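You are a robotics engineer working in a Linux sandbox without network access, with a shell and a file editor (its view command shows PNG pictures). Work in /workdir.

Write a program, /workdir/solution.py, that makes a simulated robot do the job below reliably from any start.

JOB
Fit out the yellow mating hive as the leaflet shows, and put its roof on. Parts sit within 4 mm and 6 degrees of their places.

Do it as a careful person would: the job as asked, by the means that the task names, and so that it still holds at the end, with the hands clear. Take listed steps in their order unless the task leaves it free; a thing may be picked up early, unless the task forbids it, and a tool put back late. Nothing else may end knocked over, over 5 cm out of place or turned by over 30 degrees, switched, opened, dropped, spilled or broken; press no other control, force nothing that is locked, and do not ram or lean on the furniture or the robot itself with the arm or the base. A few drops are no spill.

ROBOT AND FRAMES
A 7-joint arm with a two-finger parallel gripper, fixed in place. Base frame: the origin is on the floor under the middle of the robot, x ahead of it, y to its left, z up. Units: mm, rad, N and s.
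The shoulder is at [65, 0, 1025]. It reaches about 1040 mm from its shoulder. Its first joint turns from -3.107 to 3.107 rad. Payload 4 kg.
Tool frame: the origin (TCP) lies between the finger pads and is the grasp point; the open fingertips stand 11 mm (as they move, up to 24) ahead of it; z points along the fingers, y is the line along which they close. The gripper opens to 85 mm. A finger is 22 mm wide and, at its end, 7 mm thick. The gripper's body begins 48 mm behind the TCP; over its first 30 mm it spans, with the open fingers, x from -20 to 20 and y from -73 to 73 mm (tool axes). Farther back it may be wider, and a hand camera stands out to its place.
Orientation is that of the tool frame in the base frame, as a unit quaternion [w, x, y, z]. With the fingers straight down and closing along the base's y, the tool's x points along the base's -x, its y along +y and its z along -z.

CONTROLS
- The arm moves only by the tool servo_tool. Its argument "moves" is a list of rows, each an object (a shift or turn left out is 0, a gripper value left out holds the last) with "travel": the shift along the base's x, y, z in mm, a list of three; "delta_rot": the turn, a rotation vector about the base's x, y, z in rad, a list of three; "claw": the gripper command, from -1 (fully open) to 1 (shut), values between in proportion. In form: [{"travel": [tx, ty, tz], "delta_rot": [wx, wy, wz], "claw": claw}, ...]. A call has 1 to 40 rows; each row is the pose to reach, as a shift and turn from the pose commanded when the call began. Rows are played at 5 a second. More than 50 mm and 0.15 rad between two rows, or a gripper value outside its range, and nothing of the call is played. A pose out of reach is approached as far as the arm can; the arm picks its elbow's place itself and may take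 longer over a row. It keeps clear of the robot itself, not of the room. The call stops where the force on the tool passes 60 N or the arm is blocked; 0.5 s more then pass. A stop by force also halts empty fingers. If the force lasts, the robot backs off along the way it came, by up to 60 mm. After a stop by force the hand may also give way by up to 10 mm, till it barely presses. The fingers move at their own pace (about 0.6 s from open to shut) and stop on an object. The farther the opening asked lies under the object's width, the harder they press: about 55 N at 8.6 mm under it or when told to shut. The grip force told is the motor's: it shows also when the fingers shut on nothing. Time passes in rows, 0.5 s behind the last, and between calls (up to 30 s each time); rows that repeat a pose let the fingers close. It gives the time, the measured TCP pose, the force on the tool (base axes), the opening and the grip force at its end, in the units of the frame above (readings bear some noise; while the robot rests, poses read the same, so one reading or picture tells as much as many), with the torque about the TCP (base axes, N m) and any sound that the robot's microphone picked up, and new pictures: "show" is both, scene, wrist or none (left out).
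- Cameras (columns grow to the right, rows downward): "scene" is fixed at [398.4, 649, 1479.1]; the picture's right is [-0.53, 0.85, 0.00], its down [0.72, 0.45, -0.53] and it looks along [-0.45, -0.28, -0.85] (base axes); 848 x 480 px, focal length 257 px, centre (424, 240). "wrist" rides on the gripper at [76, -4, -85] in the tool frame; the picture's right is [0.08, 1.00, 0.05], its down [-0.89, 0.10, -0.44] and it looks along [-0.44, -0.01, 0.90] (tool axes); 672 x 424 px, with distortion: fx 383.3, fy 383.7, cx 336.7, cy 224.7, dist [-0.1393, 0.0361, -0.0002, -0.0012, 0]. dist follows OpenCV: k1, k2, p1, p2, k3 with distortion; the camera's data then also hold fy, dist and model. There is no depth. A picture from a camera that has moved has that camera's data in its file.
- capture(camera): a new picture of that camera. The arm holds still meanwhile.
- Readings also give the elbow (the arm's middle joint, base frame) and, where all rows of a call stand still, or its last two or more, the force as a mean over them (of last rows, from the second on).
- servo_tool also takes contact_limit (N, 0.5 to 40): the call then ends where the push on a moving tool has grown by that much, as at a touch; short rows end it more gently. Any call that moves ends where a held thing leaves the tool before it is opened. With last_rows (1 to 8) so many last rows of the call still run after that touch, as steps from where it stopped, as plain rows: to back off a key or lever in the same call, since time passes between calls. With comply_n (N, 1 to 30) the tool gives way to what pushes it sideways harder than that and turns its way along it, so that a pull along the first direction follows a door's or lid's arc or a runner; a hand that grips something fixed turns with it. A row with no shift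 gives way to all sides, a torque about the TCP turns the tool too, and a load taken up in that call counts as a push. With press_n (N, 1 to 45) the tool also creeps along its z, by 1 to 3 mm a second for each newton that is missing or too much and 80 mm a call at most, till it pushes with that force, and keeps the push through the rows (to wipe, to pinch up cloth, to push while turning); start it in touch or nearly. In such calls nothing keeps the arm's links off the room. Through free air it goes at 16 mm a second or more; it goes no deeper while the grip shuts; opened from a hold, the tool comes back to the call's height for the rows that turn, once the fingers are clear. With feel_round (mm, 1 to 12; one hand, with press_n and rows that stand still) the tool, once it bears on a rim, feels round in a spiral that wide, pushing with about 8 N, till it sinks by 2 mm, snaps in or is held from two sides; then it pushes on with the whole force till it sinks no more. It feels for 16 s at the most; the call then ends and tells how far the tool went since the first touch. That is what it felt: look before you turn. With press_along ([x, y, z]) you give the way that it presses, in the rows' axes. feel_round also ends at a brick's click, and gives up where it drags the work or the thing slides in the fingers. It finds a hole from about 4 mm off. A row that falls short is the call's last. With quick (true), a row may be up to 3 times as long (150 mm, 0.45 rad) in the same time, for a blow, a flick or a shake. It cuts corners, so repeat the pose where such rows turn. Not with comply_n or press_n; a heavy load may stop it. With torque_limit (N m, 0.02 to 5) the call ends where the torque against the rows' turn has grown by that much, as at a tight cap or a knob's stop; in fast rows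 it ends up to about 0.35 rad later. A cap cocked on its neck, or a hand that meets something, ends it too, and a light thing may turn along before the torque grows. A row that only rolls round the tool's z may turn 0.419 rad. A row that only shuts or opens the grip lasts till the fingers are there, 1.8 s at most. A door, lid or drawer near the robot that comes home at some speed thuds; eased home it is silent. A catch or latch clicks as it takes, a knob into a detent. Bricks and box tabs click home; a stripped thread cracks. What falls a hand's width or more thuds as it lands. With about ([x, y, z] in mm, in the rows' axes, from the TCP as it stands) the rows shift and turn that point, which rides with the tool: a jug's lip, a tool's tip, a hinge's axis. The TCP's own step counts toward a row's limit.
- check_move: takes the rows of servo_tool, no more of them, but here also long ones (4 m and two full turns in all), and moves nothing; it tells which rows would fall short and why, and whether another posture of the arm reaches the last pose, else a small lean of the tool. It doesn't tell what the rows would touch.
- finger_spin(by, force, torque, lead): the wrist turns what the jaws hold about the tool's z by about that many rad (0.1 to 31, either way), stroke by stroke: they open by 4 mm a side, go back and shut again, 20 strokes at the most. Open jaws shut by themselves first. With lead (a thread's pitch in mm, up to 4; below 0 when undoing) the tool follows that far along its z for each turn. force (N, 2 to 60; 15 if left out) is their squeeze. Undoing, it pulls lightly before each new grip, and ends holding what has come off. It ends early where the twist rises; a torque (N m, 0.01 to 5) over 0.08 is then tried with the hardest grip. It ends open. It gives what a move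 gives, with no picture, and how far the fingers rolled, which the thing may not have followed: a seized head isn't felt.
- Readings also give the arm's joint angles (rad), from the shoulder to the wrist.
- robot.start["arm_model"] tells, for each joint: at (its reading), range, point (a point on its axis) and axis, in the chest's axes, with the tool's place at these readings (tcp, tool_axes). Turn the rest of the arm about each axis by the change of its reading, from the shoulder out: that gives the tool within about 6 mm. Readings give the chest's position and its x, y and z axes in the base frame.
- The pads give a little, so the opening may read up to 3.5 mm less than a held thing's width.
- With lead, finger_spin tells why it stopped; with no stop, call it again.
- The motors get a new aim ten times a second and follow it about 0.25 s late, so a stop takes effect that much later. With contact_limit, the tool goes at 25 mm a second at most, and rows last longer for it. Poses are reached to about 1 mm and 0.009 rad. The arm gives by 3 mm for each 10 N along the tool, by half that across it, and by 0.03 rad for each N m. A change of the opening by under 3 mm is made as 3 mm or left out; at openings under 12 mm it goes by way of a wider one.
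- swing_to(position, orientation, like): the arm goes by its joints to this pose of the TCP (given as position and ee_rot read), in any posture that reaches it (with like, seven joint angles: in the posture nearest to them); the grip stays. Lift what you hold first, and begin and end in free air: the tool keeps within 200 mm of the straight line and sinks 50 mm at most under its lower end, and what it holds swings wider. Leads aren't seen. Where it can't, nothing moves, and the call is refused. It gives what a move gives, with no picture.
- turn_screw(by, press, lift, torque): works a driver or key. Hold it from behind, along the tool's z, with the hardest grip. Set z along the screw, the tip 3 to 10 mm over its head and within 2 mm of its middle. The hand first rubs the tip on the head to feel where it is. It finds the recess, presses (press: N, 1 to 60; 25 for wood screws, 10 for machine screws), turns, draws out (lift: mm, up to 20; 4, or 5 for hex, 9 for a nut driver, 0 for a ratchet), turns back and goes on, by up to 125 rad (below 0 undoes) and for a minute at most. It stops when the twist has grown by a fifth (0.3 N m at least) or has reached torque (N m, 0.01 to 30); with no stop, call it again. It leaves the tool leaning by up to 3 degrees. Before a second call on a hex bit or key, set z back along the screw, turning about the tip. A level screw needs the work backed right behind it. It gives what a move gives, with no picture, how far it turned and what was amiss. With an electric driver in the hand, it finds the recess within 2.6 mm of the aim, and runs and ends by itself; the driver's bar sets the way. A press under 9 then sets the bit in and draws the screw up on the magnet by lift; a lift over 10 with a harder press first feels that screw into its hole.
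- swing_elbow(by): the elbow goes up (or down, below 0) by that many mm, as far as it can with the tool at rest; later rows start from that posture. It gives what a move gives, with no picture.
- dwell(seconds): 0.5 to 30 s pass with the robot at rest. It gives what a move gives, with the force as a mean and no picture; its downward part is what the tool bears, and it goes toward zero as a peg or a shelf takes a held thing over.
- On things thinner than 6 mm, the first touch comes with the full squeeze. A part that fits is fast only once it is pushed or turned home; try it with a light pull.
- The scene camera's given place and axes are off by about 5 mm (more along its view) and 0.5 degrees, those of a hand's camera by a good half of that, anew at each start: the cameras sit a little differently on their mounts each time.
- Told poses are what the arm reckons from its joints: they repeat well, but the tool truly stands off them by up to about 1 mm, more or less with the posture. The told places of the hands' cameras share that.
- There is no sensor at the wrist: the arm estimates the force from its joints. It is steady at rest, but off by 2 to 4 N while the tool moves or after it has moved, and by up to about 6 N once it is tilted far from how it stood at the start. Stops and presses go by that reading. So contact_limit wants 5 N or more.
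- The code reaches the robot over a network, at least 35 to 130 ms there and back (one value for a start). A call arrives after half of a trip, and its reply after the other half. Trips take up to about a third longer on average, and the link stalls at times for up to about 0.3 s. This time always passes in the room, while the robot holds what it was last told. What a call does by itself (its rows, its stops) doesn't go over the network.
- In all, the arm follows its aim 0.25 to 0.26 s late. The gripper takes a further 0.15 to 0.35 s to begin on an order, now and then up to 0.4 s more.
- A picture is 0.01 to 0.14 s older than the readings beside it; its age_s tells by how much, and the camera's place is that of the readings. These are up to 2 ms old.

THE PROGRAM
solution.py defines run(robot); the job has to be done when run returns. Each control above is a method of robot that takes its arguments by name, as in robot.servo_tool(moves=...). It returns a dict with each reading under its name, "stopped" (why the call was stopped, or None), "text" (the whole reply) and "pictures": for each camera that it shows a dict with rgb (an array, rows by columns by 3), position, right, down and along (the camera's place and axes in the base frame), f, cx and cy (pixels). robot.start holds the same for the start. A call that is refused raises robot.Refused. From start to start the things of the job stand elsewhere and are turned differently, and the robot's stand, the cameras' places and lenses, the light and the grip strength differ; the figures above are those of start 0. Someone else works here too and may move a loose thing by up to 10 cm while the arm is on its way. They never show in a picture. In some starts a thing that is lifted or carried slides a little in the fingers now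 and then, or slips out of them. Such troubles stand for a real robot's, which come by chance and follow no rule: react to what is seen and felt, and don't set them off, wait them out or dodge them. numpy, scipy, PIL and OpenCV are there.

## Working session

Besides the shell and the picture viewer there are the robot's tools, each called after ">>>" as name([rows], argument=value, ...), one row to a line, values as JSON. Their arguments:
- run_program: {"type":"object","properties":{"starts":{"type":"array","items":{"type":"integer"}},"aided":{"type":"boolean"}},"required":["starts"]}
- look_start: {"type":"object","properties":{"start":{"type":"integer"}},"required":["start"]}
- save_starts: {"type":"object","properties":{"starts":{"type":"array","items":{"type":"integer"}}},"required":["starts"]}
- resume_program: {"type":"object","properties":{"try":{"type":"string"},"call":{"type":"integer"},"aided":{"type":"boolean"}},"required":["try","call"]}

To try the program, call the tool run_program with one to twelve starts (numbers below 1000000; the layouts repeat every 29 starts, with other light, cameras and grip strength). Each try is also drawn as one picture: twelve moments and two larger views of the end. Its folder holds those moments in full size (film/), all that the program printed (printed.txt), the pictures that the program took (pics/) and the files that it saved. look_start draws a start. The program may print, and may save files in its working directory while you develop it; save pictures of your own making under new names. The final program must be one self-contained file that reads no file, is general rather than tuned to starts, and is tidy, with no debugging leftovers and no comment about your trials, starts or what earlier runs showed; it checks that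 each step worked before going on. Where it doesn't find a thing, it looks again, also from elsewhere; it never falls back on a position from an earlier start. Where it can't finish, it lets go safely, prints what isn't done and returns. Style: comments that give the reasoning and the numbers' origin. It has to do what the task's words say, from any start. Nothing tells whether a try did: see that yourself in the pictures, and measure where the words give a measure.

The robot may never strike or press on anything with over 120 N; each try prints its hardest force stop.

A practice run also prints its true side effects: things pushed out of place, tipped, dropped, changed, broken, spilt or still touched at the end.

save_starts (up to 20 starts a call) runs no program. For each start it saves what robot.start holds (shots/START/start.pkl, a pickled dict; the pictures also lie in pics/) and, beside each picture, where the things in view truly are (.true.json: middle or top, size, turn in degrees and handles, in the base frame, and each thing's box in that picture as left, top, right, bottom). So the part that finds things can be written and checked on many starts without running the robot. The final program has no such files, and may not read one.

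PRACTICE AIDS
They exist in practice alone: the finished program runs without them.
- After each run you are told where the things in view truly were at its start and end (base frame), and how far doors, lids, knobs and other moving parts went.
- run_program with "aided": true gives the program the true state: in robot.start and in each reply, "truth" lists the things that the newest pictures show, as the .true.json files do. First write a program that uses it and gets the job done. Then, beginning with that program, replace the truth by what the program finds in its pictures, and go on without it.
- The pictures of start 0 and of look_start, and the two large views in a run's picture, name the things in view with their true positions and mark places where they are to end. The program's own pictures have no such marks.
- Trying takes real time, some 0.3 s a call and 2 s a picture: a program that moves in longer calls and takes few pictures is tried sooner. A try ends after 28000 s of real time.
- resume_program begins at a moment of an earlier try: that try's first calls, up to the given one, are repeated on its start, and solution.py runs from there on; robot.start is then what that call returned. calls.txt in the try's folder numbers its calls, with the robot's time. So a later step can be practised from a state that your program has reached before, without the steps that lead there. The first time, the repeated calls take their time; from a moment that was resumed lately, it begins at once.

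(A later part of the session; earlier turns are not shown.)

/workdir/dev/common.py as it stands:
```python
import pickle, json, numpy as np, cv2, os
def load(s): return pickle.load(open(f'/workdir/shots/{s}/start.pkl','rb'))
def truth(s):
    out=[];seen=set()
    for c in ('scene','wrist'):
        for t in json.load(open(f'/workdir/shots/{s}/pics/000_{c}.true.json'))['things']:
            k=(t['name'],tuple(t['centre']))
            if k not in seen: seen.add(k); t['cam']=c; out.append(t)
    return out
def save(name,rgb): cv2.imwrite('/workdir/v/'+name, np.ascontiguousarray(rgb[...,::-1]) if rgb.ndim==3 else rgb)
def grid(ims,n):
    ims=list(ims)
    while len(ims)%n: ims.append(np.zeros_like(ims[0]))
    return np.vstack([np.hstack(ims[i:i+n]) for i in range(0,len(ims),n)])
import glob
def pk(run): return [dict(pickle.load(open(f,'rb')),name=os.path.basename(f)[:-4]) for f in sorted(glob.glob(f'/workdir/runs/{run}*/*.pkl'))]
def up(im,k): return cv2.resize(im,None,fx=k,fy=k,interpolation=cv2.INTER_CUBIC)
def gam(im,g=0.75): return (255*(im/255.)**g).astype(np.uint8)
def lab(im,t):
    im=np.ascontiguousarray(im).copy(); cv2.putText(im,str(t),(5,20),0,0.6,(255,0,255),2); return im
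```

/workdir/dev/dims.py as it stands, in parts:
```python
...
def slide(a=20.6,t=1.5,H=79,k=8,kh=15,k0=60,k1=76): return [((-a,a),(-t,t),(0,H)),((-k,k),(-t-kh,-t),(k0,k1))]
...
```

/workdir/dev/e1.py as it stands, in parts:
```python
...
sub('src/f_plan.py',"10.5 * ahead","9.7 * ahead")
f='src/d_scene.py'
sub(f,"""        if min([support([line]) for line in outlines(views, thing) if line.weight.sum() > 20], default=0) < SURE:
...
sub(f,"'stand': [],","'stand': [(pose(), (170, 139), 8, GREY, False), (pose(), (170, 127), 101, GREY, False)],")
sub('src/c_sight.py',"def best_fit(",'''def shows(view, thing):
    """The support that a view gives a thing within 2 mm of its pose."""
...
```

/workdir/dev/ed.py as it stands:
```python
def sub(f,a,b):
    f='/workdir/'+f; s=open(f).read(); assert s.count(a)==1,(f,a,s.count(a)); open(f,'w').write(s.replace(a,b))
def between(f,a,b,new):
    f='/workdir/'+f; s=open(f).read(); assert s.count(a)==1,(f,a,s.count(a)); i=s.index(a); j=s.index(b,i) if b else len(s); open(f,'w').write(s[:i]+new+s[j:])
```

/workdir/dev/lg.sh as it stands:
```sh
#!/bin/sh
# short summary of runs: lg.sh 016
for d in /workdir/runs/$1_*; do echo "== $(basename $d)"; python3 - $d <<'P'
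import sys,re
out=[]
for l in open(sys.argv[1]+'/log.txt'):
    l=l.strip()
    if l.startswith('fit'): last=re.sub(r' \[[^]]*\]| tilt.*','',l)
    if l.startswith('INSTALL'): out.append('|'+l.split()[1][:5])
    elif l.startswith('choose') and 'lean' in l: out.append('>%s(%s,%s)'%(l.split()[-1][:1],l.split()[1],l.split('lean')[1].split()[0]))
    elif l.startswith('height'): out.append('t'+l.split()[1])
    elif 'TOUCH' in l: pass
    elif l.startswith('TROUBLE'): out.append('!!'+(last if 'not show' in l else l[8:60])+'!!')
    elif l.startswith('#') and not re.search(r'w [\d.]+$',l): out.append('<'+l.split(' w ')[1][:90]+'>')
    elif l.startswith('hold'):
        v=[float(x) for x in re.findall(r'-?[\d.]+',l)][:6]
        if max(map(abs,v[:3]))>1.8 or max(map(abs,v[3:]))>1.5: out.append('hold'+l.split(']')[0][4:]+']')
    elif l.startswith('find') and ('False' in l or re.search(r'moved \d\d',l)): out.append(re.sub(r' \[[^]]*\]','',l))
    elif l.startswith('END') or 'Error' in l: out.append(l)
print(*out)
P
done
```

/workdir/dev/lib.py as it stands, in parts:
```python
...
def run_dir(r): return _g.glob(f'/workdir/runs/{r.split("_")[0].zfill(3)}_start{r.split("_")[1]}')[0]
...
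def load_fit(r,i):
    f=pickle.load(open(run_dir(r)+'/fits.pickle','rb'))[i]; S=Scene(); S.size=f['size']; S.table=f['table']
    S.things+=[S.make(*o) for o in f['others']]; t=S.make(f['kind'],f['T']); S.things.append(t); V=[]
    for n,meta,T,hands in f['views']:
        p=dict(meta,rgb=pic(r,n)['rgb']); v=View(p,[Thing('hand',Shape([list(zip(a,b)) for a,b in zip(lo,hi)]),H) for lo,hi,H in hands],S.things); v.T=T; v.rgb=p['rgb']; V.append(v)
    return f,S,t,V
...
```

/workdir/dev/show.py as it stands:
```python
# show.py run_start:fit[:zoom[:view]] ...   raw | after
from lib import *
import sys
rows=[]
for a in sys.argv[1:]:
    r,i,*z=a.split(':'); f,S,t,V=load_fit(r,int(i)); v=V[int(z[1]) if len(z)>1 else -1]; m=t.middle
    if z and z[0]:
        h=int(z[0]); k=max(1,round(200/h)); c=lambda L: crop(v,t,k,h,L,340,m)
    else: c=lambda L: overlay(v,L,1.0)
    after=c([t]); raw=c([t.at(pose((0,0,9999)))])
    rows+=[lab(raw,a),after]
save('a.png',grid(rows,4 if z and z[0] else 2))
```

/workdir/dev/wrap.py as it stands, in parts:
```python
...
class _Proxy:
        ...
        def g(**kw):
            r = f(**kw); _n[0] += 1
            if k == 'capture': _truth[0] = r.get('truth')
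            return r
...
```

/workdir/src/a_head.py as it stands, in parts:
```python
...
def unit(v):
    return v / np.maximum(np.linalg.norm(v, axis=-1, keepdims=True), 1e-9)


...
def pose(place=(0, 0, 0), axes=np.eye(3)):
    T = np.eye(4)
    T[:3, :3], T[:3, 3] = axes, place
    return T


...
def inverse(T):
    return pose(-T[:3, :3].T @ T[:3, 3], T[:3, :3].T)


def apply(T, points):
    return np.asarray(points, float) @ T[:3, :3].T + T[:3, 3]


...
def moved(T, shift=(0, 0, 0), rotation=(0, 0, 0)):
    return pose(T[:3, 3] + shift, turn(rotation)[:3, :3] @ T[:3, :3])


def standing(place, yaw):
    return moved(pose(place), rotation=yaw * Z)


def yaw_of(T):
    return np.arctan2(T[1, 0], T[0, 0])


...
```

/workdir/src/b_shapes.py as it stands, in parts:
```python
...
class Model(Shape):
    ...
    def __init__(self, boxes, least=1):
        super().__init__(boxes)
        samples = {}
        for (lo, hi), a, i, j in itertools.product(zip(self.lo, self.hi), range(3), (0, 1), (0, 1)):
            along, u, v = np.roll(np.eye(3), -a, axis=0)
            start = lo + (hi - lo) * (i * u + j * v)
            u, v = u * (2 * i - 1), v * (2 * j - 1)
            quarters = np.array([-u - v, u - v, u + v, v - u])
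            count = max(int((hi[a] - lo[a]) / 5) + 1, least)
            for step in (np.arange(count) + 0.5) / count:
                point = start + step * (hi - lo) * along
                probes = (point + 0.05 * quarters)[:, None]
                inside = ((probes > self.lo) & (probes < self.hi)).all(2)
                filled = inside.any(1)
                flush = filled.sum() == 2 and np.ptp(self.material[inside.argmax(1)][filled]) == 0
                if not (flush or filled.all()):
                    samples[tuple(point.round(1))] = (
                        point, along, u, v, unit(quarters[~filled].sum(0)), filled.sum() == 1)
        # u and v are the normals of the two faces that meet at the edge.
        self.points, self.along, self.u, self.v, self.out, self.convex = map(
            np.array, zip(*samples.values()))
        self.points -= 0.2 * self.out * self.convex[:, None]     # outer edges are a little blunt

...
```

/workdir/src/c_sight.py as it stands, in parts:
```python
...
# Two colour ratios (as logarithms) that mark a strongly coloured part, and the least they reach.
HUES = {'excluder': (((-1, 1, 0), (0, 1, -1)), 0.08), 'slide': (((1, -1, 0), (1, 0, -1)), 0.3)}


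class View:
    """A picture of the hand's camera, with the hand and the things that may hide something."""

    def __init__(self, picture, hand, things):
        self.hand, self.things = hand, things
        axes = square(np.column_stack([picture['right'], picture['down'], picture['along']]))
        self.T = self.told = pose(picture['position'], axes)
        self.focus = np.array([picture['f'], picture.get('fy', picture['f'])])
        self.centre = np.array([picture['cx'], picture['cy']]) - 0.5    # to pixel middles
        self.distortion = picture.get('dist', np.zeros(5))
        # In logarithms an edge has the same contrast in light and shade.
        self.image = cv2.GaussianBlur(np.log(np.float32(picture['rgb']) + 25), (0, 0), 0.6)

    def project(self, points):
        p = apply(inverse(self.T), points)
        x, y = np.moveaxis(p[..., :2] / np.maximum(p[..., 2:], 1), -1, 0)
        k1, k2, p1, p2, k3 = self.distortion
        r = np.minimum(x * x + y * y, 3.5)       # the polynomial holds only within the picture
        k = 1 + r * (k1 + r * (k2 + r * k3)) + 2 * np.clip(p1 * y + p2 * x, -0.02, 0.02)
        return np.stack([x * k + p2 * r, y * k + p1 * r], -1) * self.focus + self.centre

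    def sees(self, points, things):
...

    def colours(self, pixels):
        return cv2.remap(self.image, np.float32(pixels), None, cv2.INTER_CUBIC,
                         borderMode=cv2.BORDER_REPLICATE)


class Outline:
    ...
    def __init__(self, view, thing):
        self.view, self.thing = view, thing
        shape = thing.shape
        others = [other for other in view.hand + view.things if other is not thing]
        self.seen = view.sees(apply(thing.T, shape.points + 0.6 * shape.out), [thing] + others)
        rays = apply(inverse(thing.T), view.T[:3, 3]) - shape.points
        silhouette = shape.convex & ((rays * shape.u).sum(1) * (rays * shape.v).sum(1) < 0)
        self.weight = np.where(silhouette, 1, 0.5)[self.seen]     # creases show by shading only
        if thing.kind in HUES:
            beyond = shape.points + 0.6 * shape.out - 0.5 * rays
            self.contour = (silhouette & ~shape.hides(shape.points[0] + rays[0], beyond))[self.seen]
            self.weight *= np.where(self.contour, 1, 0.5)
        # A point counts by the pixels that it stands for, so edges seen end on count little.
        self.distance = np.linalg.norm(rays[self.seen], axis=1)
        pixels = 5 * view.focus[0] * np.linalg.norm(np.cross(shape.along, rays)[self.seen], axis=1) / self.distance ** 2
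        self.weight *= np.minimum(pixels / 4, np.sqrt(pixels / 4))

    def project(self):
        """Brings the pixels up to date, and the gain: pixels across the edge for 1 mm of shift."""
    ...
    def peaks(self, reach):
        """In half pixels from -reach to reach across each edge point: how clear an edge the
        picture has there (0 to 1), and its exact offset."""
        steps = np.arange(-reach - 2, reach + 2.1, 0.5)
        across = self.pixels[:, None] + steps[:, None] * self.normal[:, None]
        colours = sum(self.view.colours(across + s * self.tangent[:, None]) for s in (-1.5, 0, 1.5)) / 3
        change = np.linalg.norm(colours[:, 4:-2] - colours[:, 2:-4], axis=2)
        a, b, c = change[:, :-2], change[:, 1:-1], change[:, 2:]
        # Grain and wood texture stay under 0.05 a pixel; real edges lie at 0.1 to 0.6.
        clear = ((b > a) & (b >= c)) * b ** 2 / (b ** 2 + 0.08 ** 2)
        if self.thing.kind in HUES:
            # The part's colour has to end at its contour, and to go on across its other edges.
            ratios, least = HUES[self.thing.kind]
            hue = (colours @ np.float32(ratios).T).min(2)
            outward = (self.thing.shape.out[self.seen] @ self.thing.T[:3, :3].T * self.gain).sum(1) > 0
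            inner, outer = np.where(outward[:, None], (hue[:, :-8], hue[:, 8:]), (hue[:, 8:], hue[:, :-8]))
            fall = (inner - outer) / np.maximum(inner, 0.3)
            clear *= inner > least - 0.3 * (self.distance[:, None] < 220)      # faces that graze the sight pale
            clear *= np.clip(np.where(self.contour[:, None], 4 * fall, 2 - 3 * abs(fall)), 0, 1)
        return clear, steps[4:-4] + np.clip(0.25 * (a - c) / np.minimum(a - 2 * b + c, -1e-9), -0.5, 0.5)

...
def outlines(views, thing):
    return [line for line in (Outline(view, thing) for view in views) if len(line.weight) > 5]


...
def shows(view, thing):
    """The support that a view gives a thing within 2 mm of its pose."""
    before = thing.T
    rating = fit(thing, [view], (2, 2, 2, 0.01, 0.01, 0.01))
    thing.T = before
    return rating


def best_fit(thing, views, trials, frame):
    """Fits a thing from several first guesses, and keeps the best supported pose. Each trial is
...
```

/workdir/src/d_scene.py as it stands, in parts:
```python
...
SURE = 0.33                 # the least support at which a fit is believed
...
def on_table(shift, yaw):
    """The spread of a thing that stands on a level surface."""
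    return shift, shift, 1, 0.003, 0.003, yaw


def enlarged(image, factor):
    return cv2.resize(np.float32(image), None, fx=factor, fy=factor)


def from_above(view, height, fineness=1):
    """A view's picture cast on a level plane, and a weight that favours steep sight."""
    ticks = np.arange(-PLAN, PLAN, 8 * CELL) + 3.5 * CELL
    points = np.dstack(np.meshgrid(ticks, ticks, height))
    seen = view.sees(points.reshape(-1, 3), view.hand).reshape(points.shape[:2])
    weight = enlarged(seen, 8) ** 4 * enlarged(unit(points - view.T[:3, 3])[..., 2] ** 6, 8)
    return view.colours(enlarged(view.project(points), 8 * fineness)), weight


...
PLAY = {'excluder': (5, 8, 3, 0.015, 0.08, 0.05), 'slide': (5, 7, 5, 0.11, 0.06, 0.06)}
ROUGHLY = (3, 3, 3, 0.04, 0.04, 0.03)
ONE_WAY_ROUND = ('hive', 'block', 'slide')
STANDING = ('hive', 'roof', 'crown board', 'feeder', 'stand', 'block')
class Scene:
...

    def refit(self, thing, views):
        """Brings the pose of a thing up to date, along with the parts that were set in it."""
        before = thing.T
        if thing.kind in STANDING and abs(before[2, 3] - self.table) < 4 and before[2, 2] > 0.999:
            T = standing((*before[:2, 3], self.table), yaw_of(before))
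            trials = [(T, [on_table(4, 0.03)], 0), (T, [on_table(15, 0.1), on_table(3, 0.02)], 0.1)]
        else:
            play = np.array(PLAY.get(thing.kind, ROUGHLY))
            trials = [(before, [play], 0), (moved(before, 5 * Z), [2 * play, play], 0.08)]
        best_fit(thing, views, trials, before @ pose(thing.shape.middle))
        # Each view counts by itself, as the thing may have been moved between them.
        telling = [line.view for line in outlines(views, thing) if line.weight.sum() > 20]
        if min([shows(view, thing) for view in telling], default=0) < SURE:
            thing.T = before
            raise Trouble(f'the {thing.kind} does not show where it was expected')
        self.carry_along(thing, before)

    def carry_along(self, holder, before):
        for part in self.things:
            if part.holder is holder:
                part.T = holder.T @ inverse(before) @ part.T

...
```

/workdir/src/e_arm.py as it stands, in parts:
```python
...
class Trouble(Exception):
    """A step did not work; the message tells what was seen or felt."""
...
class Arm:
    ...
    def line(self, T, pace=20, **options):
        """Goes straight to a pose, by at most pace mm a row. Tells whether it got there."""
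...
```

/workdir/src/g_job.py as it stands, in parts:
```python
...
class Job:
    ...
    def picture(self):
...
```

```bash
cd /workdir && grep -n "^TAKE \|^PUT\|TROUBLE" runs/018_start2/log.txt | sed -n 14,24p; grep "#2[0-8][0-9] " runs/018_start2/log.txt | sed -n '5,12p;45,70p' | cut -c1-130; echo; grep -h -c "hold" runs/01[6-8]*/log.txt | tr '\n' ' '; dev/lg.sh 017 | cut -c1-700
```

```text
286:PUT cpu 96
390:TROUBLE the frame stops 86 mm above its place
408:PUT cpu 118
411:TROUBLE the part has slipped out of the fingers
428:TROUBLE the frame was not found
451:TROUBLE the frame was not found
466:TROUBLE the frame was not found
483:TROUBLE the frame was not found
499:TROUBLE the frame was not found
515:TROUBLE the frame was not found
531:TROUBLE the frame was not found
   #205 t483 swing [ 135.  538.  905.] e [-0.2  0.2 -0.2] [-1.4 -0.6 -0.5] F [0.2, -1.5, 1.6] w 46.4
   #207 t484 line [ 134.  539.  892.] e [ 0.   0.2 -0.2] [ 1.8 -2.7  2.9] F [0.0, -1.7, 0.6] w 46.4
   #208 t487 line [ 135.  539.  860.] e [ 0.5 -0.1 -0.6] [-0.7 -1.4  2.9] F [0.3, -2.5, 0.5] w 46.4
   #209 t489 grip [ 135.  538.  860.] e [ 0.5 -0.2 -0.2] [-0.7 -1.4  2.9] F [1.3, -1.7, 0.1] w 21.3
   #210 t494 line [ 134.  539.  966.] e [ 0.   0.2  0.7] [-0.7 -1.4  2.9] F [0.5, -2.3, -2.0] w 21.3
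   #211 t498 swing [ 262.  333.  978.] e [ 0.3  0.1  0.5] [-2.2  5.4  4. ] F [0.5, -2.3, 1.1] w 21.3
   #213 t500 line [ 261.  334.  959.] e [ 0.1 -0.  -0.1] [-2.4  2.5  1.3] F [1.9, -1.6, 0.5] w 21.3
   #215 t501 line [ 262.  335.  956.] e [-0.1  0.6  0.3] [-3.2  2.8  1.5] F [1.3, -0.9, 0.2] w 21.3
   #259 t549 line [ 263.  334.  949.] e [ 0.1  0.6 -0. ] [-2.7 -4.   1.8] F [0.4, -0.9, 0.3] w 21.3
   #260 t550 line [ 263.  333.  945.] e [-0.3 -0.1 45.2] [-2.7 -4.   1.8] F [0.8, -0.2, 0.0] w 21.3 stopped in row 5: TOUCH
   #261 t552 line [ 263.  334.  953.] e [-0.2  0.2  0.3] [-0.9 -4.8  1.8] F [0.2, -0.3, -0.5] w 21.3
   #263 t553 line [ 263.  336.  950.] e [-0.  -0.2  0.3] [-2.3 -4.7  0.3] F [-0.2, -1.4, 0.2] w 21.3
   #264 t555 line [ 263.  336.  945.] e [-0.   0.1 45. ] [-2.3 -4.7  0.3] F [0.7, -1.3, 1.2] w 21.3 stopped in row 5: TOUCH
   #265 t556 line [ 263.  336.  953.] e [-0.1  0.2  0.4] [-2.3 -4.7  0.3] F [0.7, -1.3, 0.8] w 21.3
   #267 t558 line [ 260.  333.  950.] e [ 0.2 -0.3  0.4] [ 0.6 -6.9  1. ] F [0.7, -1.5, 0.5] w 21.3
   #268 t559 line [ 260.  333.  945.] e [ 0.1 -0.5 45.3] [-1.3 -6.1  1. ] F [0.8, -2.5, 2.6] w 21.3 stopped in row 5: TOUCH
   #269 t560 line [ 260.  333.  952.] e [-0.1 -0.6 -0.1] [-1.3 -6.1  1. ] F [-0.1, -1.9, 0.7] w 21.3
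   #270 t561 grip [ 260.  333.  952.] e [-0.1 -0.6 -0.2] [-1.3 -6.1  1. ] F [-0.1, -1.9, 0.7] w 21.3
   #271 t562 line [ 260.  333.  969.] e [ 0.2  0.1  0.4] [ 0.6 -6.9  1. ] F [-0.8, -1.3, 0.0] w 21.3
   #272 t566 swing [  184.   432.  1030.] e [-0.4  0.5  0.2] [-2.6  1.4  4.5] F [1.9, -2.4, 1.1] w 21.3
   #273 t568 swing [   62.   493.  1160.] e [ 0.2  0.4 -0.1] [ 1.4  2.7  2.3] F [2.3, -1.2, 0.9] w 21.3
   #275 t571 swing [  153.   461.  1107.] e [ 0.9 -0.1  0.3] [-0.9  3.6 -1.8] F [0.0, -0.2, -0.1] w 21.3
   #276 t574 swing [  240.   379.  1159.] e [-0.4  0.1  0.3] [-1.2  0.3  2.3] F [1.7, 0.1, 0.0] w 21.3
   #278 t576 swing [  406.   239.  1159.] e [ 0.3 -0.2 -0.2] [ 1.5  2.6 -1.2] F [0.7, -0.3, -0.7] w 21.3
   #280 t579 swing [  479.    35.  1159.] e [ 0.1 -0.9 -0. ] [ 0.3  6.3 -0.6] F [0.9, -1.0, 0.3] w 21.3
   #282 t581 swing [ 439. -182. 1159.] e [-0.1 -0.9 -0. ] [-0.2  4.9  1.1] F [0.5, -0.7, -2.3] w 21.3
   #284 t598 swing [  458.   117.  1065.] e [-0.7  0.8 -0.2] [ 4.4 -5.9  2.3] F [0.3, -1.6, 0.1] w 21.3
   #285 t600 swing [  359.   271.  1010.] e [ 97.9 -63.9  32.6] [ 163.9  -57.9 -549.8] F [-2.0, 1.6, -1.5] w 0.0 heard: thud, thud
   #286 t601 grip [  364.   265.  1012.] e [ 5.3 -5.9  2.2] [  1.5  -7.1 -18.9] F [0.8, -2.2, -1.2] w 0.0 heard: thud
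   #287 t603 line [  363.   264.  1049.] e [-0.7 -0.7 -0.5] [ 0.  0.  0.] F [2.0, -2.8, -0.8] w 0.0
   #288 t605 grip [  364.   265.  1049.] e [-0.3 -0.3 -0.3] [-1.3 -1.5 -0.2] F [1.5, -3.1, -0.6] w 84.8
   #289 t609 swing [  126.   638.  1081.] e [-0.2 -0.   0.2] [-0.9 -2.1 -3.7] F [0.6, -2.9, 0.7] w 84.8

0 27 6 6 10 10 20 14 10 22 14 10 20 0 21 14 10 23 25 27 20 16 18 10 12 20 == 017_start0
<85.3 stopped: the arm was blocked (arm near the robot's body)> <85.3 stopped in row 1: the arm was blocked (arm near the robot's body)> !!stopped in row 1: the arm was blocked (arm near the !! |exclu >h(81+78,28) t0.1 |feede >h(127+120,0) t0.1 |frame >h(127+93,0) t5.3 |frame >h(127+108,0) t-0.6 |frame >h(127+117,0) t-0.5 |slide >N(127+127,75) t-0.1 >b(105+108,15) t0.4 >h(64+80,10) !!fit53 hive r.look 0.16(196) ERR -0.3,-0.1,0.6/-13.4!! t-2.0 |crown >h(127+127,0) t-0.3 |roof >h(127+127,0) !!fit69 hive r.put 0.25(205) 0.81(176) ERR 0.6,0.0,0.8/0.3!! <21.2 stopped in row 4: the arm was blocked (arm near the robot's body)> !!stopped in row 4: the arm was blocked (arm near the !! <21.2 stopped i
== 017_start1
|exclu >h(127+127,0) t0.8 |feede >h(86+99,21) t0.6 |frame >h(127+94,0) t6.2 |frame >h(127+107,0) t-0.1 |frame >h(127+109,0) t0.0 >h(87+101,7) hold [-2.8 -0.0 -0.7 | 0.0 -0.1 -0.0] t96.3 hold [-7.9 0.0 -1.1 | -0.0 -0.5 0.0] !!fit46 hive r.look 0.00(0) ERR -22.9,-20.6,-0.6/-77.0!! find hive False 0.32 moved 0 hold [15.7 -0.1 -2.6 | 0.0 -5.2 -0.1] !!fit48 hive r.look 0.00(0) ERR -40.0,-36.7,-0.2/-77.3!! find hive False 0.32 moved 0 t17.2 t17.2 t17.4 t17.3 t15.9 t15.5 t15.6 t15.0 t15.2 t15.1 t14.9 t14.8 t14.7 t13.8 !!the frame stops 14 mm above its place!! t13.8 t13.3 t13.0 t13.1 t12.6 t12.2 t12.1 t12.2 t11.8 t11.4 t-4.7 !!the hive was not found!! !!the frame could not be brought to its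 place!! 
== 017_start2
|exclu >h(89+103,21) t11.8 !!fit7 excluder r.inspect 0.70(63) 0.13(53) ERR 0.9,-0.1,-1.8/0.5!! |feede >h(127+123,0) t0.8 |frame >h(127+92,0) t6.6 |frame >h(127+105,0) !!fit27 frame r.take 0.44(207) 0.49(210) 0.21(99) ERR -1.3,-0.2,-0.3/0.1!! >h(127+105,0) t0.2 |frame >h(127+106,0) t0.7 >h(91+110,0) !!fit44 frame r.take 0.11(175) 0.17(166) 0.16(125) ERR -3.6,-0.6,-0.2/2.1!! !!fit46 frame r.inspect 0.23(181) 0.22(171) ERR -1.7,-2.6,0.4/1.8!! !!fit48 frame r.inspect 0.21(183) 0.19(171) ERR -1.7,-2.6,0.9/1.6!! !!fit50 frame r.inspect 0.23(183) 0.24(171) ERR -1.7,-2.6,0.2/1.9!! !!fit52 frame r.inspect 0.27(181) 0.14(168) ERR -1.8,-3.1,-0.2/2.1!! !!the frame could not be brought to its place!! END
== 017_start3
|exclu >h(127+127,0) t0.4 |feede >h(114+114,7) t0.1 |frame >h(127+94,0) t5.8 |frame >h(127+111,0) t0.3 |frame >h(127+101,0) t-0.1 |slide >b(125+97,55) t25.2 t24.9 t24.9 t24.8 t25.0 hold [4.5 -0.5 -5.0 | 0.0 0.0 -0.0] t18.5 hold [-0.4 -0.0 -0.1 | -0.0 3.4 0.0] t-3.3 >h(125+125,10) hold [2.2 -0.3 0.6 | 0.2 1.3 0.0] t32.5 !!fit65 hive r.look 0.17(299) ERR 2.6,-10.9,2.4/-32.4!! find hive False 0.34 moved 0 hold [1.4 0.3 -7.8 | -0.2 3.2 -0.0] !!fit67 hive r.look 0.16(282) ERR 4.2,-10.9,2.6/-32.3!! find hive False 0.28 moved 0 t22.2 t22.4 t22.4 t22.3 t22.2 t22.3 t22.2 t22.3 t22.1 t22.1 t21.9 t21.9 t22.4 t22.2 !!the slide stops 22 mm above its place!! t-5.2 !!the hive was not found!! find hive Fals
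== 017_start4
|exclu >h(103+111,14) !!fit1 excluder r.take 0.62(80) 0.21(82) 0.59(55) ERR 0.6,0.3,-1.7/0.4!! >h(100+111,14) t-1.9 |feede >h(127+119,0) hold [0.9 -0.2 -12.4 | 0.1 0.1 -0.0] t0.1 |frame >h(127+92,0) t4.7 |frame >h(127+106,0) t-0.6 |frame >h(127+105,0) t-0.3 |slide >b(114+112,35) <0.0 heard: thud stopped: the held thing left the tool> !!the part has slipped out of the fingers!! find slide True 0.47 moved 222 >h(69+103,60) !!fit49 hive r.look 0.11(586) ERR -0.9,1.5,0.9/-9.9!! find stand False 0.13 moved 0 hold [-2.1 -0.3 -3.2 | 0.1 0.7 -0.0] t-0.2 |crown >h(127+93,0) !!fit57 crown board r.take 0.74(239) 0.79(239) 0.06(226) ERR 71.4,-63.9,0.2/0.0!! find crown board True 0.80 moved 96 find hive 
== 017_start5
|exclu >h(111+104,14) !!fit1 excluder r.take 0.73(83) 0.39(86) 0.23(51) ERR -1.5,-1.1,-1.0/-0.4!! >h(111+104,14) t-0.3 |feede >h(111+98,14) t0.9 |frame >h(127+94,0) t5.1 |frame >h(127+108,0) t0.7 |frame >h(119+93,7) t-0.2 |slide >N(37+101,85) !!the fingers shut to 26.6 mm on the slide!! find slide True 0.43 moved 11 !!no grip on the slide is in reach!! !!fit45 slide r.inspect 0.15(84) 0.49(82) ERR -0.8,-0.0,-2.6/-0.6!! find slide False 0.39 moved 0 !!the slide was not found!! !!no grip on the slide is in reach!! !!fit47 slide r.inspect 0.15(84) 0.48(83) ERR -0.8,0.2,-1.9/-0.6!! !!the slide could not be brought to its place!! END real 661 cpu 171 calls 290
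== 017_start6
|exclu >h(78+94,28) t-0.6 |feede >h(111+91,14) t0.2 |frame >h(127+93,0) t4.1 |frame >h(127+110,0) t-0.9 |frame >h(119+109,7) t-0.1 |slide >N(84+106,85) !!the fingers shut to 27.0 mm on the slide!! >N(72+106,75) t-0.0 >b(120+121,35) hold [2.1 0.3 -2.1 | -0.0 0.1 0.1] hold [-1.8 -0.3 2.3 | 0.0 0.0 -0.1] t-0.5 >h(78+56,15) !!fit55 hive r.look 0.16(526) ERR -0.8,-0.4,0.5/-2.6!! t1.4 |crown >h(125+119,0) t0.2 |roof >h(127+114,0) t1.6 END real 748 cpu 133 calls 369
== 017_start7
find slide False 0.00 !!the slide was not found!! find slide False 0.00 !!the slide was not found!! END real 119 cpu 42 calls 22
```

```bash
cd /workdir/dev && export OMP_NUM_THREADS=1 && grep -h "fit51 \|fit56 " ../runs/018_start5/log.txt; grep -h "fit48 \|fit2 " ../runs/018_start3/log.txt;  grep -h "fit39 " ../runs/018_start[58]/log.txt; python show.py 18_5:51:200 18_3:48:200 18_8:39:150:0 18_8:39:150:1 18_3:2:200 18_5:56:130
```

```text
  fit51 slide c._ [235] 0.58(50) [-0.3 -0.1 -7.0 | -0.0 -0.0 -0.1] ERR 0.7,-0.5,-7.1/0.6 tilt 1
  fit56 slide r.take [248, 251, 255] 0.43(53) 0.63(53) 0.59(65) [-0.1 2.3 -2.2 | 1.9 -0.1 -1.0] ERR -0.8,-2.1,-4.4/-1.1 tilt 2
  fit2 excluder c._ [38] 0.66(85) [-0.3 -0.9 -0.1 | -0.1 0.0 -0.1] ERR 0.2,-0.5,5.3/-0.5 tilt 0
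  fit48 slide c._ [216] 0.60(53) [-0.0 1.1 -0.2 | 1.6 0.0 0.0] ERR -4.5,-2.7,-2.7/0.1 tilt 7
  fit39 frame r.inspect [161, 163] 0.68(160) 0.57(174) [1.2 2.2 2.6 | 0.1 -1.1 -0.1] ERR -0.9,-2.8,2.6/0.1 tilt 0
  fit39 frame r.inspect [167, 169] 0.68(142) 0.56(160) [0.6 -3.9 1.3 | 0.6 -1.3 0.2] ERR 1.8,2.8,2.1/-0.2 tilt 0
```

View /workdir/v/a.png

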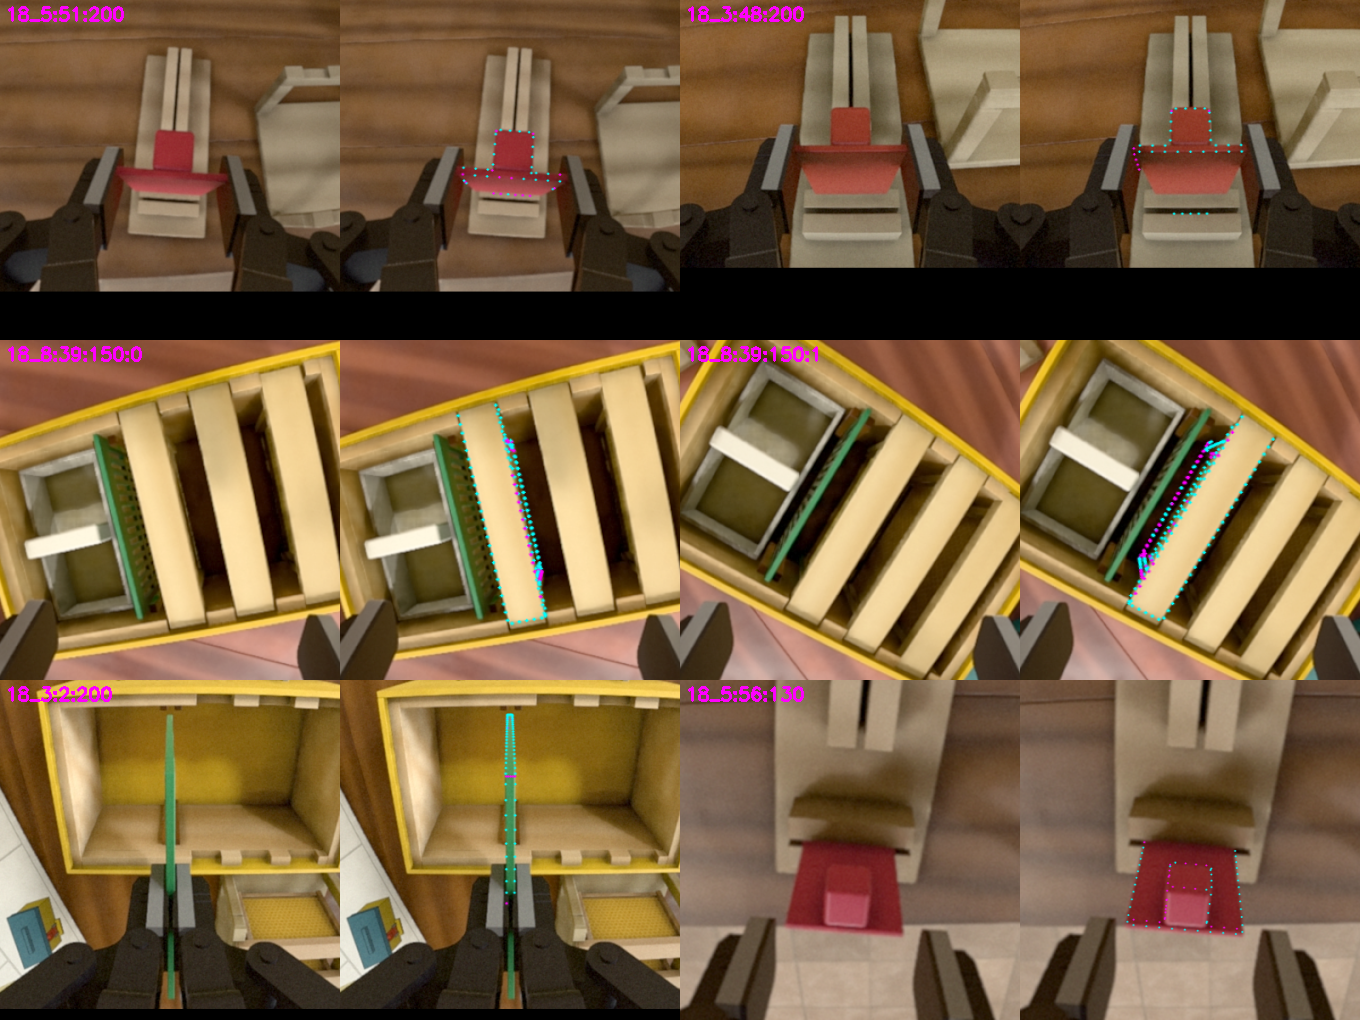

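```bash
cd /workdir && for d in runs/018_*; do echo $d $(grep MEASURED $d/log.txt | cut -d' ' -f5) $(grep -B1 "^PUT" $d/log.txt | grep -o "w [0-9.]*" | cut -c3- | tr '\n' ' '); done; cd dev; python - <<'E'
from lib import *
F=pickle.load(open(run_dir('18_5')+'/fits.pickle','rb'))
print([o for o in F[56]['truth'] if 'slide' in o['name']])
F=pickle.load(open(run_dir('18_3')+'/fits.pickle','rb'))
for i in (46,47,48,50): print([(o['centre'],o['tilt']) for o in F[i]['truth'] if 'slide' in o['name']], np.degrees(np.arccos(F[i]['T'][2,2])))
E
grep -A16 "fit46 " ../runs/018_start3/log.txt | cut -c1-150
```

```text
runs/018_start0 0.9685 2.9 11.6 21.2 21.2 21.2 42.3 42.3 15.7 17.1 21.2 21.2
runs/018_start10 0.9664 2.8 11.6 21.1 21.1 21.1 42.4 42.4
runs/018_start11 0.9355 2.9 11.3 20.4 20.4 20.4
runs/018_start12 0.9546 2.7 11.6 20.7 20.7 20.7 42.0 15.1 15.1 17.2 20.7
runs/018_start2 0.9850 2.7 11.6 21.3 21.3 21.3
runs/018_start3 0.9758 2.8 11.5 21.3 21.3 21.3 42.7 15.7 17.5 21.3
runs/018_start4 0.9434 2.8 11.2 20.8 20.8 20.4 41.2 15.2 16.8 20.8
runs/018_start5 0.9890 3.0 11.5 21.5 21.5 21.5 21.5 49.2 43.3 15.9 17.8 17.8
runs/018_start6 0.9682 2.7 11.8 21.3 21.3 21.3 43.3 42.6 15.6 17.1 21.3
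runs/018_start7 0.9598 2.9 11.6 20.8 21.2 20.8
runs/018_start8 0.9376 2.9 11.3 20.4 20.4 20.4 20.9
runs/018_start9 0.9382 2.9 2.9 11.2 20.3 20.3 20.3 41.2 41.2 15.1 16.7 20.3
[{'name': 'entrance slide', 'centre': [-18.0, 655.0, 784.0], 'size': [43.0, 19.0, 83.0], 'yaw': 132.0, 'tilt': 2, 'foot_top_z': [743.0, 826.0]}]
[([10.0, 587.0, 810.0], 5)] 1.4510247290881437
[([10.0, 587.0, 810.0], 5)] 0.010011285096515849
[([12.0, 588.0, 808.0], 7)] 1.4790793310867467
[([12.0, 588.0, 808.0], 8)] 0.8916602167473276
  fit46 slide c._ [212] 0.65(53) [-0.1 1.1 0.1 | 1.4 0.0 0.0] ERR -3.1,-1.5,-2.2/0.1 tilt 5
  hold [-0.5 -0.1 0.3 | -0.0 1.4 0.0] total [2.8 -0.3 -2.9 | -0.0 9.3 0.0]
  fit47 block r.look [212] 0.82(202) [0.5 -0.1 0.0 | -0.0 0.0 0.1] ERR -0.6,0.5,0.1/0.1 tilt 0
   #213 t489 line [ -9. 573. 844.] e [-0.5 -0.1  0.7] [-0.  -1.3 -1.8] F [2.7, -2.8, -1.7] w 42.7
   #214 t491 line [ -9. 573. 838.] e [-0.8 -0.3 28.2] [-1.  -1.7 -0.2] F [0.7, -1.3, -1.2] w 42.7 stopped in row 7: TOUCH
  height 20.2 [ 0.  0.]
   #215 t492 line [ -8. 573. 845.] e [ 0.1  0.2  0.1] [-0.  -1.3 -1.8] F [0.4, -2.4, -2.3] w 42.7
  fit48 slide c._ [216] 0.60(53) [-0.0 1.1 -0.2 | 1.6 0.0 0.0] ERR -4.5,-2.7,-2.7/0.1 tilt 7
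  hold [-0.3 -0.0 0.2 | -0.0 1.6 0.0] total [2.5 -0.3 -2.7 | -0.0 10.9 0.0]
  fit49 block r.look [216] 0.62(202) [-0.0 -0.6 -0.0 | 0.0 -0.0 0.1] ERR -1.1,0.1,0.1/0.1 tilt 0
   #217 t494 line [ -9. 573. 842.] e [ 0.3  0.7  0. ] [-0.4  0.3 -1.1] F [1.7, -1.0, -0.6] w 42.7
   #218 t496 line [ -9. 573. 838.] e [-0.2  0.3 28.2] [ 2.  -3.6 -2.8] F [-0.3, -1.7, -0.8] w 42.7 stopped in row 6: TOUCH
  height 20.2 [ 0.  0.]
   #219 t497 line [ -9. 573. 845.] e [-0.4  0.1  0.2] [ 2.  -3.6 -2.8] F [0.1, -1.1, -2.0] w 42.7
  fit50 slide c._ [220] 0.62(52) [-0.0 0.7 -0.5 | 1.1 0.0 0.0] ERR -4.8,-2.4,-2.9/0.1 tilt 8
  hold [-0.0 -0.0 -0.1 | -0.0 1.1 0.0] total [2.5 -0.4 -2.8 | -0.0 12.0 0.0]
  fit51 block r.look [220] 0.69(194) [-0.2 0.2 0.1 | 0.0 0.0 0.1] ERR -1.1,0.4,0.2/0.2 tilt 0
```

```bash
cd /workdir/dev && export OMP_NUM_THREADS=1 && cat > hue.py <<'E'
from reg import *
for kind in ('slide','excluder'):
  for r in ['18_%d'%s for s in (0,2,3,4,5,6,7,8,9,10,11,12)]+['17_1','16_1']:
    out=[]
    for i,k,tag in fits_of(r):
        if k!=kind or (tag[0]=='c' and out and out[-1][0]=='c'): continue
        f,S,t,V=load_fit(r,i); v=V[-1]; lo,hi=t.shape.lo[0],t.shape.hi[0]
        P=apply(t.T,(lo+hi)/2+(hi-lo)*np.random.uniform(-.4,.4,(200,3))*(hi-lo>5)); P=P[v.sees(P,v.hand+S.things[:-1])]
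        if len(P)<5: continue
        q=v.project(P).round().astype(int); c=np.log(v.rgb[q[:,1],q[:,0]]+25.); h=(c@np.array(HUES[kind][0]).T).min(1); j=np.argsort(h)[len(h)//8]
        out.append('%s%d %.2f/%.2f'%(tag[0],i,h[j],np.median(h))+(str(v.rgb[q[j,1],q[j,0]]) if h[j]<HUES[kind][1]+.05 else ''))
    print(r,*out[:9])
E
python hue.py
```

```text
18_0 r40 0.74/0.79 r41 0.98/1.02 r42 0.93/0.95 r43 0.86/0.88 c44 0.74/0.76 r48 0.77/0.89 r49 0.73/0.74 c50 1.06/1.08 r55 0.82/0.89
18_2
18_3 r42 0.86/0.89 r43 0.62/0.65 c44 0.22/0.77[149 115  91] r62 0.75/0.82 r63 0.76/0.84 c64 0.78/0.90 r73 0.76/0.80
18_4 r40 0.80/0.86 r41 0.91/0.93 c42 0.81/0.89 r50 0.68/0.75 r51 0.78/0.87 c52 0.80/0.94 r57 0.83/0.89
18_5 r47 0.99/1.02 r48 1.03/1.08 r49 0.86/0.89 r50 0.66/0.68 c51 0.75/0.79 r55 0.87/0.96 r56 0.84/0.97 c57 1.04/1.10 r62 0.96/1.05
18_6 r40 1.09/1.14 r41 1.15/1.18 r42 1.07/1.11 r43 0.96/1.03 c44 1.01/1.06 r48 0.92/1.05 r49 0.98/1.07 c50 0.83/1.00 r55 0.71/0.87
18_7 r40 0.56/0.57 r41 0.22/0.27[254 199 171] r42 0.51/0.53 r43 0.15/0.18[255 217 189] r44 0.48/0.50
18_8 r47 1.16/1.17 r48 1.17/1.18 r49 1.17/1.18 r50 1.16/1.17 r51 1.16/1.17 r52 1.16/1.17
18_9 r47 1.12/1.16 r48 1.13/1.23 r49 1.18/1.20 r50 0.69/0.81 c51 1.10/1.15 r55 0.98/1.09 r56 0.96/1.16 c57 1.11/1.27 r62 1.11/1.21
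18_10 r40 0.44/0.46 r41 1.02/1.06 c42 0.94/0.98 r46 0.73/0.79 r47 1.03/1.05 c48 0.94/0.98
18_11 r40 0.73/0.78 r41 0.73/0.78 r42 0.73/0.78
18_12 r44 0.99/1.00 r45 0.87/0.90 c46 0.89/0.95 r50 0.78/0.91 r51 0.79/0.88 c52 0.79/0.86 r56 0.80/0.93 r57 0.83/0.88 c58 0.71/0.83
17_1Traceback (most recent call last):
  File "/workdir/dev/hue.py", line 5, in <module>
    for i,k,tag in fits_of(r):
                   ~~~~~~~^^^
  File "/workdir/dev/reg.py", line 7, in fits_of
    return [(i,f['kind'],tags[i]) for i,f in enumerate(F)]
                         ~~~~^^^
KeyError: 0
```

```bash
cd /workdir/dev && export OMP_NUM_THREADS=1 && cp -r ../src cache/src_018 && python - <<'E'
from ed import *
f='src/c_sight.py'
sub(f,"""HUES = {'excluder': (((-1, 1, 0), (0, 1, -1)), 0.08), 'slide': (((1, -1, 0), (1, 0, -1)), 0.3)}
""","""HUES = {'excluder': (((-1, 1, 0), (0, 1, -1)), 0.08), 'slide': (((1, -1, 0), (1, 0, -1)), 0.3)}


def logarithm(light):
    \"\"\"In logarithms an edge has the same contrast in light and shade. The offset quiets the grain.\"\"\"
    return 0.4 * np.log(np.maximum(light, 0) + 0.007)
""")
between(f,"        # In logarithms an edge has the same contrast in light and shade.\n","\n    def project(self, points)","""        # Undoing the picture's gamma keeps blurred edges from shifting toward their dark side.
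        self.image = cv2.GaussianBlur((np.float32(picture['rgb']) / 255) ** 2.2, (0, 0), 0.6)
""")
sub(f,"def colours(self, pixels)","def light(self, pixels)")
between(f,"        colours = sum(self.view.colours","        return clear, steps[4:-4]","""        light = sum(self.view.light(across + s * self.tangent[:, None]) for s in (-1.5, 0, 1.5)) / 3
        change = np.linalg.norm(light[:, 4:-2] - light[:, 2:-4], axis=2)
        a, b, c = change[:, :-2], change[:, 1:-1], change[:, 2:]
        colours = logarithm(light)
        contrast = ((colours[:, 5:-3] - colours[:, 3:-5]) ** 2).sum(2)
        # Grain and wood texture stay under 0.05 a pixel; real edges lie at 0.1 to 0.6.
        clear = ((b > a) & (b >= c)) * contrast / (contrast + K1 ** 2)
        if self.thing.kind in HUES:
            # The part's colour has to lie inside an edge. It should end at the contour and go on
            # across other edges, but the bench may be as red as the slide.
            ratios, least = HUES[self.thing.kind]
            hue = ((colours + 0.3 * (light > 0.95)) @ np.float32(ratios).T).min(2)    # allows for overexposure
            outward = (self.thing.shape.out[self.seen] @ self.thing.T[:3, :3].T * self.gain).sum(1) > 0
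            inner, outer = np.where(outward[:, None], (hue[:, :-8], hue[:, 8:]), (hue[:, 8:], hue[:, :-8]))
            fall = (inner - outer) / np.maximum(inner, 0.3)
            clear *= inner > least - K3[self.thing.kind] * (self.distance[:, None] < 220)      # faces that graze the sight pale
            clear *= np.clip(np.where(self.contour[:, None], 4 * fall, 2 - 3 * abs(fall)), K2[self.thing.kind], 1)
""")
between(f,"        self.seen = view.sees(","        rays = apply(inverse(thing.T)","""        points = apply(thing.T, shape.points + 0.6 * shape.out)
        # Other things are given some slack, as the poses of things in touch may overlap a little.
        self.seen = view.sees(points, [thing]) & view.sees(points + K4 * unit(view.T[:3, 3] - points), others)
""")
sub('src/d_scene.py',"return view.colours(enlarged(view.project(points), 8 * fineness)), weight","return logarithm(view.light(enlarged(view.project(points), 8 * fineness))), weight")
between('src/d_scene.py',"    def refit(self","    def carry_along",'''    def refit(self, thing, views, least=SURE):
        """Brings the pose of a thing up to date, along with the parts that were set in it."""
        before = thing.T
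        if thing.kind in STANDING and abs(before[2, 3] - self.table) < 4 and before[2, 2] > 0.999:
            T = standing((*before[:2, 3], self.table), yaw_of(before))
            trials = [(T, [on_table(4, 0.03)], 0), (T, [on_table(15, 0.1), on_table(3, 0.02)], 0.1)]
        else:
            trials = [(before, [CLOSELY], 0), (before, [on_table(6, 0.06), CLOSELY], 0.05),
                      (before, [ROUGHLY], 0.09), (moved(before, 6 * Z), [2 * ROUGHLY, CLOSELY], 0.13)]
        best_fit(thing, views, trials, pose(thing.middle))
        # Each view counts by itself, as the thing may have been moved between them.
        telling = [line.view for line in outlines(views, thing) if line.weight.sum() > 20]
        if min([shows(view, thing) for view in telling], default=0) < least:
            thing.T = before
            raise Trouble(f'the {thing.kind} does not show where it was expected')
        self.carry_along(thing, before)

''')
sub('src/d_scene.py',"ROUGHLY = (3, 3, 3, 0.04, 0.04, 0.03)","CLOSELY, ROUGHLY = np.array([(1.7, 1.7, 1.2, 0.025, 0.025, 0.02), (5, 5, 5, 0.09, 0.09, 0.06)])")
open('/workdir/src/z_k.py','w').write("import os\nK1,K2,K3,K4=eval(os.environ.get('K',\"0.07,{'slide':.6,'excluder':0},{'slide':0,'excluder':.3},4\"))\n")
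sub('dev/reg.py',"import sys,re,time","import sys,re,time,warnings; warnings.simplefilter('ignore')")
E
time FAKE=1 python reg.py sli,exc,fra rc 018
```

```text
('excluder', 'c._') 28 shows [0.63 0.69 0.72] err old [1.  3.5 5.5] new [1.1 3.1 5.5] fake [nan nan nan]
    low  far 18_3:4=5.5 18_3:2=5.3 18_4:2=3.1 18_2:5=3.1 18_2:9=2.6
('excluder', 'r.inspect') 26 shows [0.42 0.47 0.57] err old [1.5 2.8 3.9] new [0.9 1.8 2.1] fake [0.   0.04 0.07]
    low  far
('excluder', 'r.take') 13 shows [0.26 0.38 0.63] err old [1.2 3.  4. ] new [0.9 1.6 3.5] fake [0.01 0.14 0.19]
    low 18_10:1=0.26 18_9:8=0.37  far 18_9:8=3.5
('frame', 'c._') 91 shows [0.45 0.52 0.66] err old [0.9 1.6 5.2] new [0.9 2.7 4. ] fake [nan nan nan]
    low  far 18_8:41=4.0 18_2:27=3.6 18_5:41=3.5 18_5:34=3.4 18_5:20=3.3
('frame', 'r.inspect') 74 shows [0.29 0.42 0.59] err old [0.9 2.2 3.9] new [1.1 2.  5.3] fake [0.11 0.22 0.68]
    low 18_2:72=0.29 18_2:38=0.37 18_5:39=0.38 18_4:39=0.38  far 18_2:72=5.3 18_7:23=3.1 18_5:39=3.1 18_2:38=2.7
('frame', 'r.take') 38 shows [0.37 0.56 0.63] err old [0.8 1.4 4.3] new [0.8 1.6 4. ] fake [0.09 0.15 0.18]
    low 18_5:40=0.37  far 18_5:40=4.0 18_8:40=3.8
('slide', 'c._') 46 shows [0.11 0.38 0.55] err old [2.  5.8 7.1] new [2.  5.1 5.8] fake [nan nan nan]
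    low 18_3:52=0.11 18_3:46=0.17 18_3:60=0.19 18_3:50=0.22  far 18_3:60=5.8 18_5:57=5.6 18_3:50=5.3 18_5:51=5.2 18_3:52=5.1
('slide', 'r.inspect') 41 shows [0.28 0.35 0.53] err old [1.6 2.5 3.8] new [1.  1.7 2.8] fake [0.02 0.05 0.19]
    low 18_11:40=0.28 18_11:42=0.31 18_11:41=0.33 18_10:40=0.34  far 18_12:56=2.8 18_5:49=2.6
('slide', 'r.take') 23 shows [0.39 0.44 0.53] err old [1.1 3.  4.9] new [1.  2.3 3.2] fake [0.01 0.06 0.09]
    low 18_7:43=0.39  far 18_12:51=3.2
real	1m32.683s
user	2m55.423s
sys	0m3.704s
```

```bash
cd /workdir/dev && export OMP_NUM_THREADS=1 && python - <<'E'
from ed import *
import os
os.remove('/workdir/src/z_k.py')
open('/workdir/src/a_k.py','w').write("import os\nK1,K2,K3,K4,K5,K6=0.07,{'slide':.6,'excluder':0},{'slide':0,'excluder':.3},4,0.2,1\nexec(os.environ.get('K',''))\n")
sub('src/b_shapes.py',"self.points -= 0.2 *","self.points -= K5 *")
sub('src/c_sight.py',"change = np.linalg.norm(light[:, 4:-2] - light[:, 2:-4], axis=2)","g = (abs(light)+.007) ** K6; change = np.linalg.norm(g[:, 4:-2] - g[:, 2:-4], axis=2)")
sub('src/c_sight.py',"points = apply(thing.T, shape.points + 0.6 * shape.out)","points = apply(thing.T, shape.points + (K5+.4) * shape.out)")
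sub('src/c_sight.py',"beyond = shape.points + 0.6 * shape.out","beyond = shape.points + (K5+.4) * shape.out")
E
for k in "K5=.5" "K6=.45;K5=.35" "K6=.02"; do echo $k; K=$k python reg.py sli,exc,fra rc 018 | grep -v low; done
```

```text
K5=.5
('excluder', 'c._') 28 shows [0.49 0.62 0.68] err old [1.  3.5 5.5] new [1.2 3.  5.5]
('excluder', 'r.inspect') 26 shows [0.44 0.47 0.56] err old [1.5 2.8 3.9] new [1.3 1.9 2.6]
('excluder', 'r.take') 13 shows [0.24 0.39 0.53] err old [1.2 3.  4. ] new [1.2 2.  2.5]
('frame', 'c._') 91 shows [0.46 0.53 0.62] err old [0.9 1.6 5.2] new [0.9 1.7 4.6]
('frame', 'r.inspect') 74 shows [0.32 0.45 0.6 ] err old [0.9 2.2 3.9] new [1.  1.8 5.7]
('frame', 'r.take') 38 shows [0.39 0.51 0.65] err old [0.8 1.4 4.3] new [0.8 1.3 3.6]
('slide', 'c._') 46 shows [0.1  0.37 0.54] err old [2.  5.8 7.1] new [1.9 5.3 6. ]
('slide', 'r.inspect') 41 shows [0.35 0.42 0.58] err old [1.6 2.5 3.8] new [1.1 1.7 2.3]
('slide', 'r.take') 23 shows [0.42 0.48 0.58] err old [1.1 3.  4.9] new [1.  2.2 2.6]
K6=.45;K5=.35
('excluder', 'c._') 28 shows [0.59 0.65 0.71] err old [1.  3.5 5.5] new [1.1 3.1 5.4]
('excluder', 'r.inspect') 26 shows [0.43 0.48 0.58] err old [1.5 2.8 3.9] new [1.2 1.6 1.9]
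('excluder', 'r.take') 13 shows [0.25 0.35 0.52] err old [1.2 3.  4. ] new [1.  1.6 3.8]
('frame', 'c._') 91 shows [0.34 0.5  0.63] err old [0.9 1.6 5.2] new [0.9 1.6 6.6]
('frame', 'r.inspect') 74 shows [0.4 0.5 0.6] err old [0.9 2.2 3.9] new [1.1 1.9 3.2]
('frame', 'r.take') 38 shows [0.47 0.54 0.65] err old [0.8 1.4 4.3] new [0.8 1.3 3.9]
('slide', 'c._') 46 shows [0.12 0.43 0.57] err old [2.  5.8 7.1] new [1.7 5.1 5.9]
('slide', 'r.inspect') 41 shows [0.34 0.48 0.61] err old [1.6 2.5 3.8] new [1.2 2.  2.7]
('slide', 'r.take') 23 shows [0.47 0.49 0.58] err old [1.1 3.  4.9] new [1.3 2.4 3.1]
K6=.02
('excluder', 'c._') 28 shows [0.61 0.64 0.68] err old [1.  3.5 5.5] new [1.2 3.3 5.5]
('excluder', 'r.inspect') 26 shows [0.36 0.42 0.53] err old [1.5 2.8 3.9] new [1.3 1.9 3.6]
('excluder', 'r.take') 13 shows [0.25 0.34 0.48] err old [1.2 3.  4. ] new [1.4 2.8 3.9]
('frame', 'c._') 91 shows [0.3  0.46 0.62] err old [0.9 1.6 5.2] new [0.9 1.7 5. ]
('frame', 'r.inspect') 74 shows [0.37 0.49 0.58] err old [0.9 2.2 3.9] new [1.1 2.2 6.4]
('frame', 'r.take') 38 shows [0.3  0.53 0.63] err old [0.8 1.4 4.3] new [0.8 1.3 4.4]
('slide', 'c._') 46 shows [0.39 0.44 0.57] err old [2.  5.8 7.1] new [2.  3.7 7.1]
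('slide', 'r.inspect') 41 shows [0.26 0.43 0.55] err old [1.6 2.5 3.8] new [1.3 2.2 3.1]
('slide', 'r.take') 23 shows [0.32 0.45 0.56] err old [1.1 3.  4.9] new [1.3 2.8 4.8]
```

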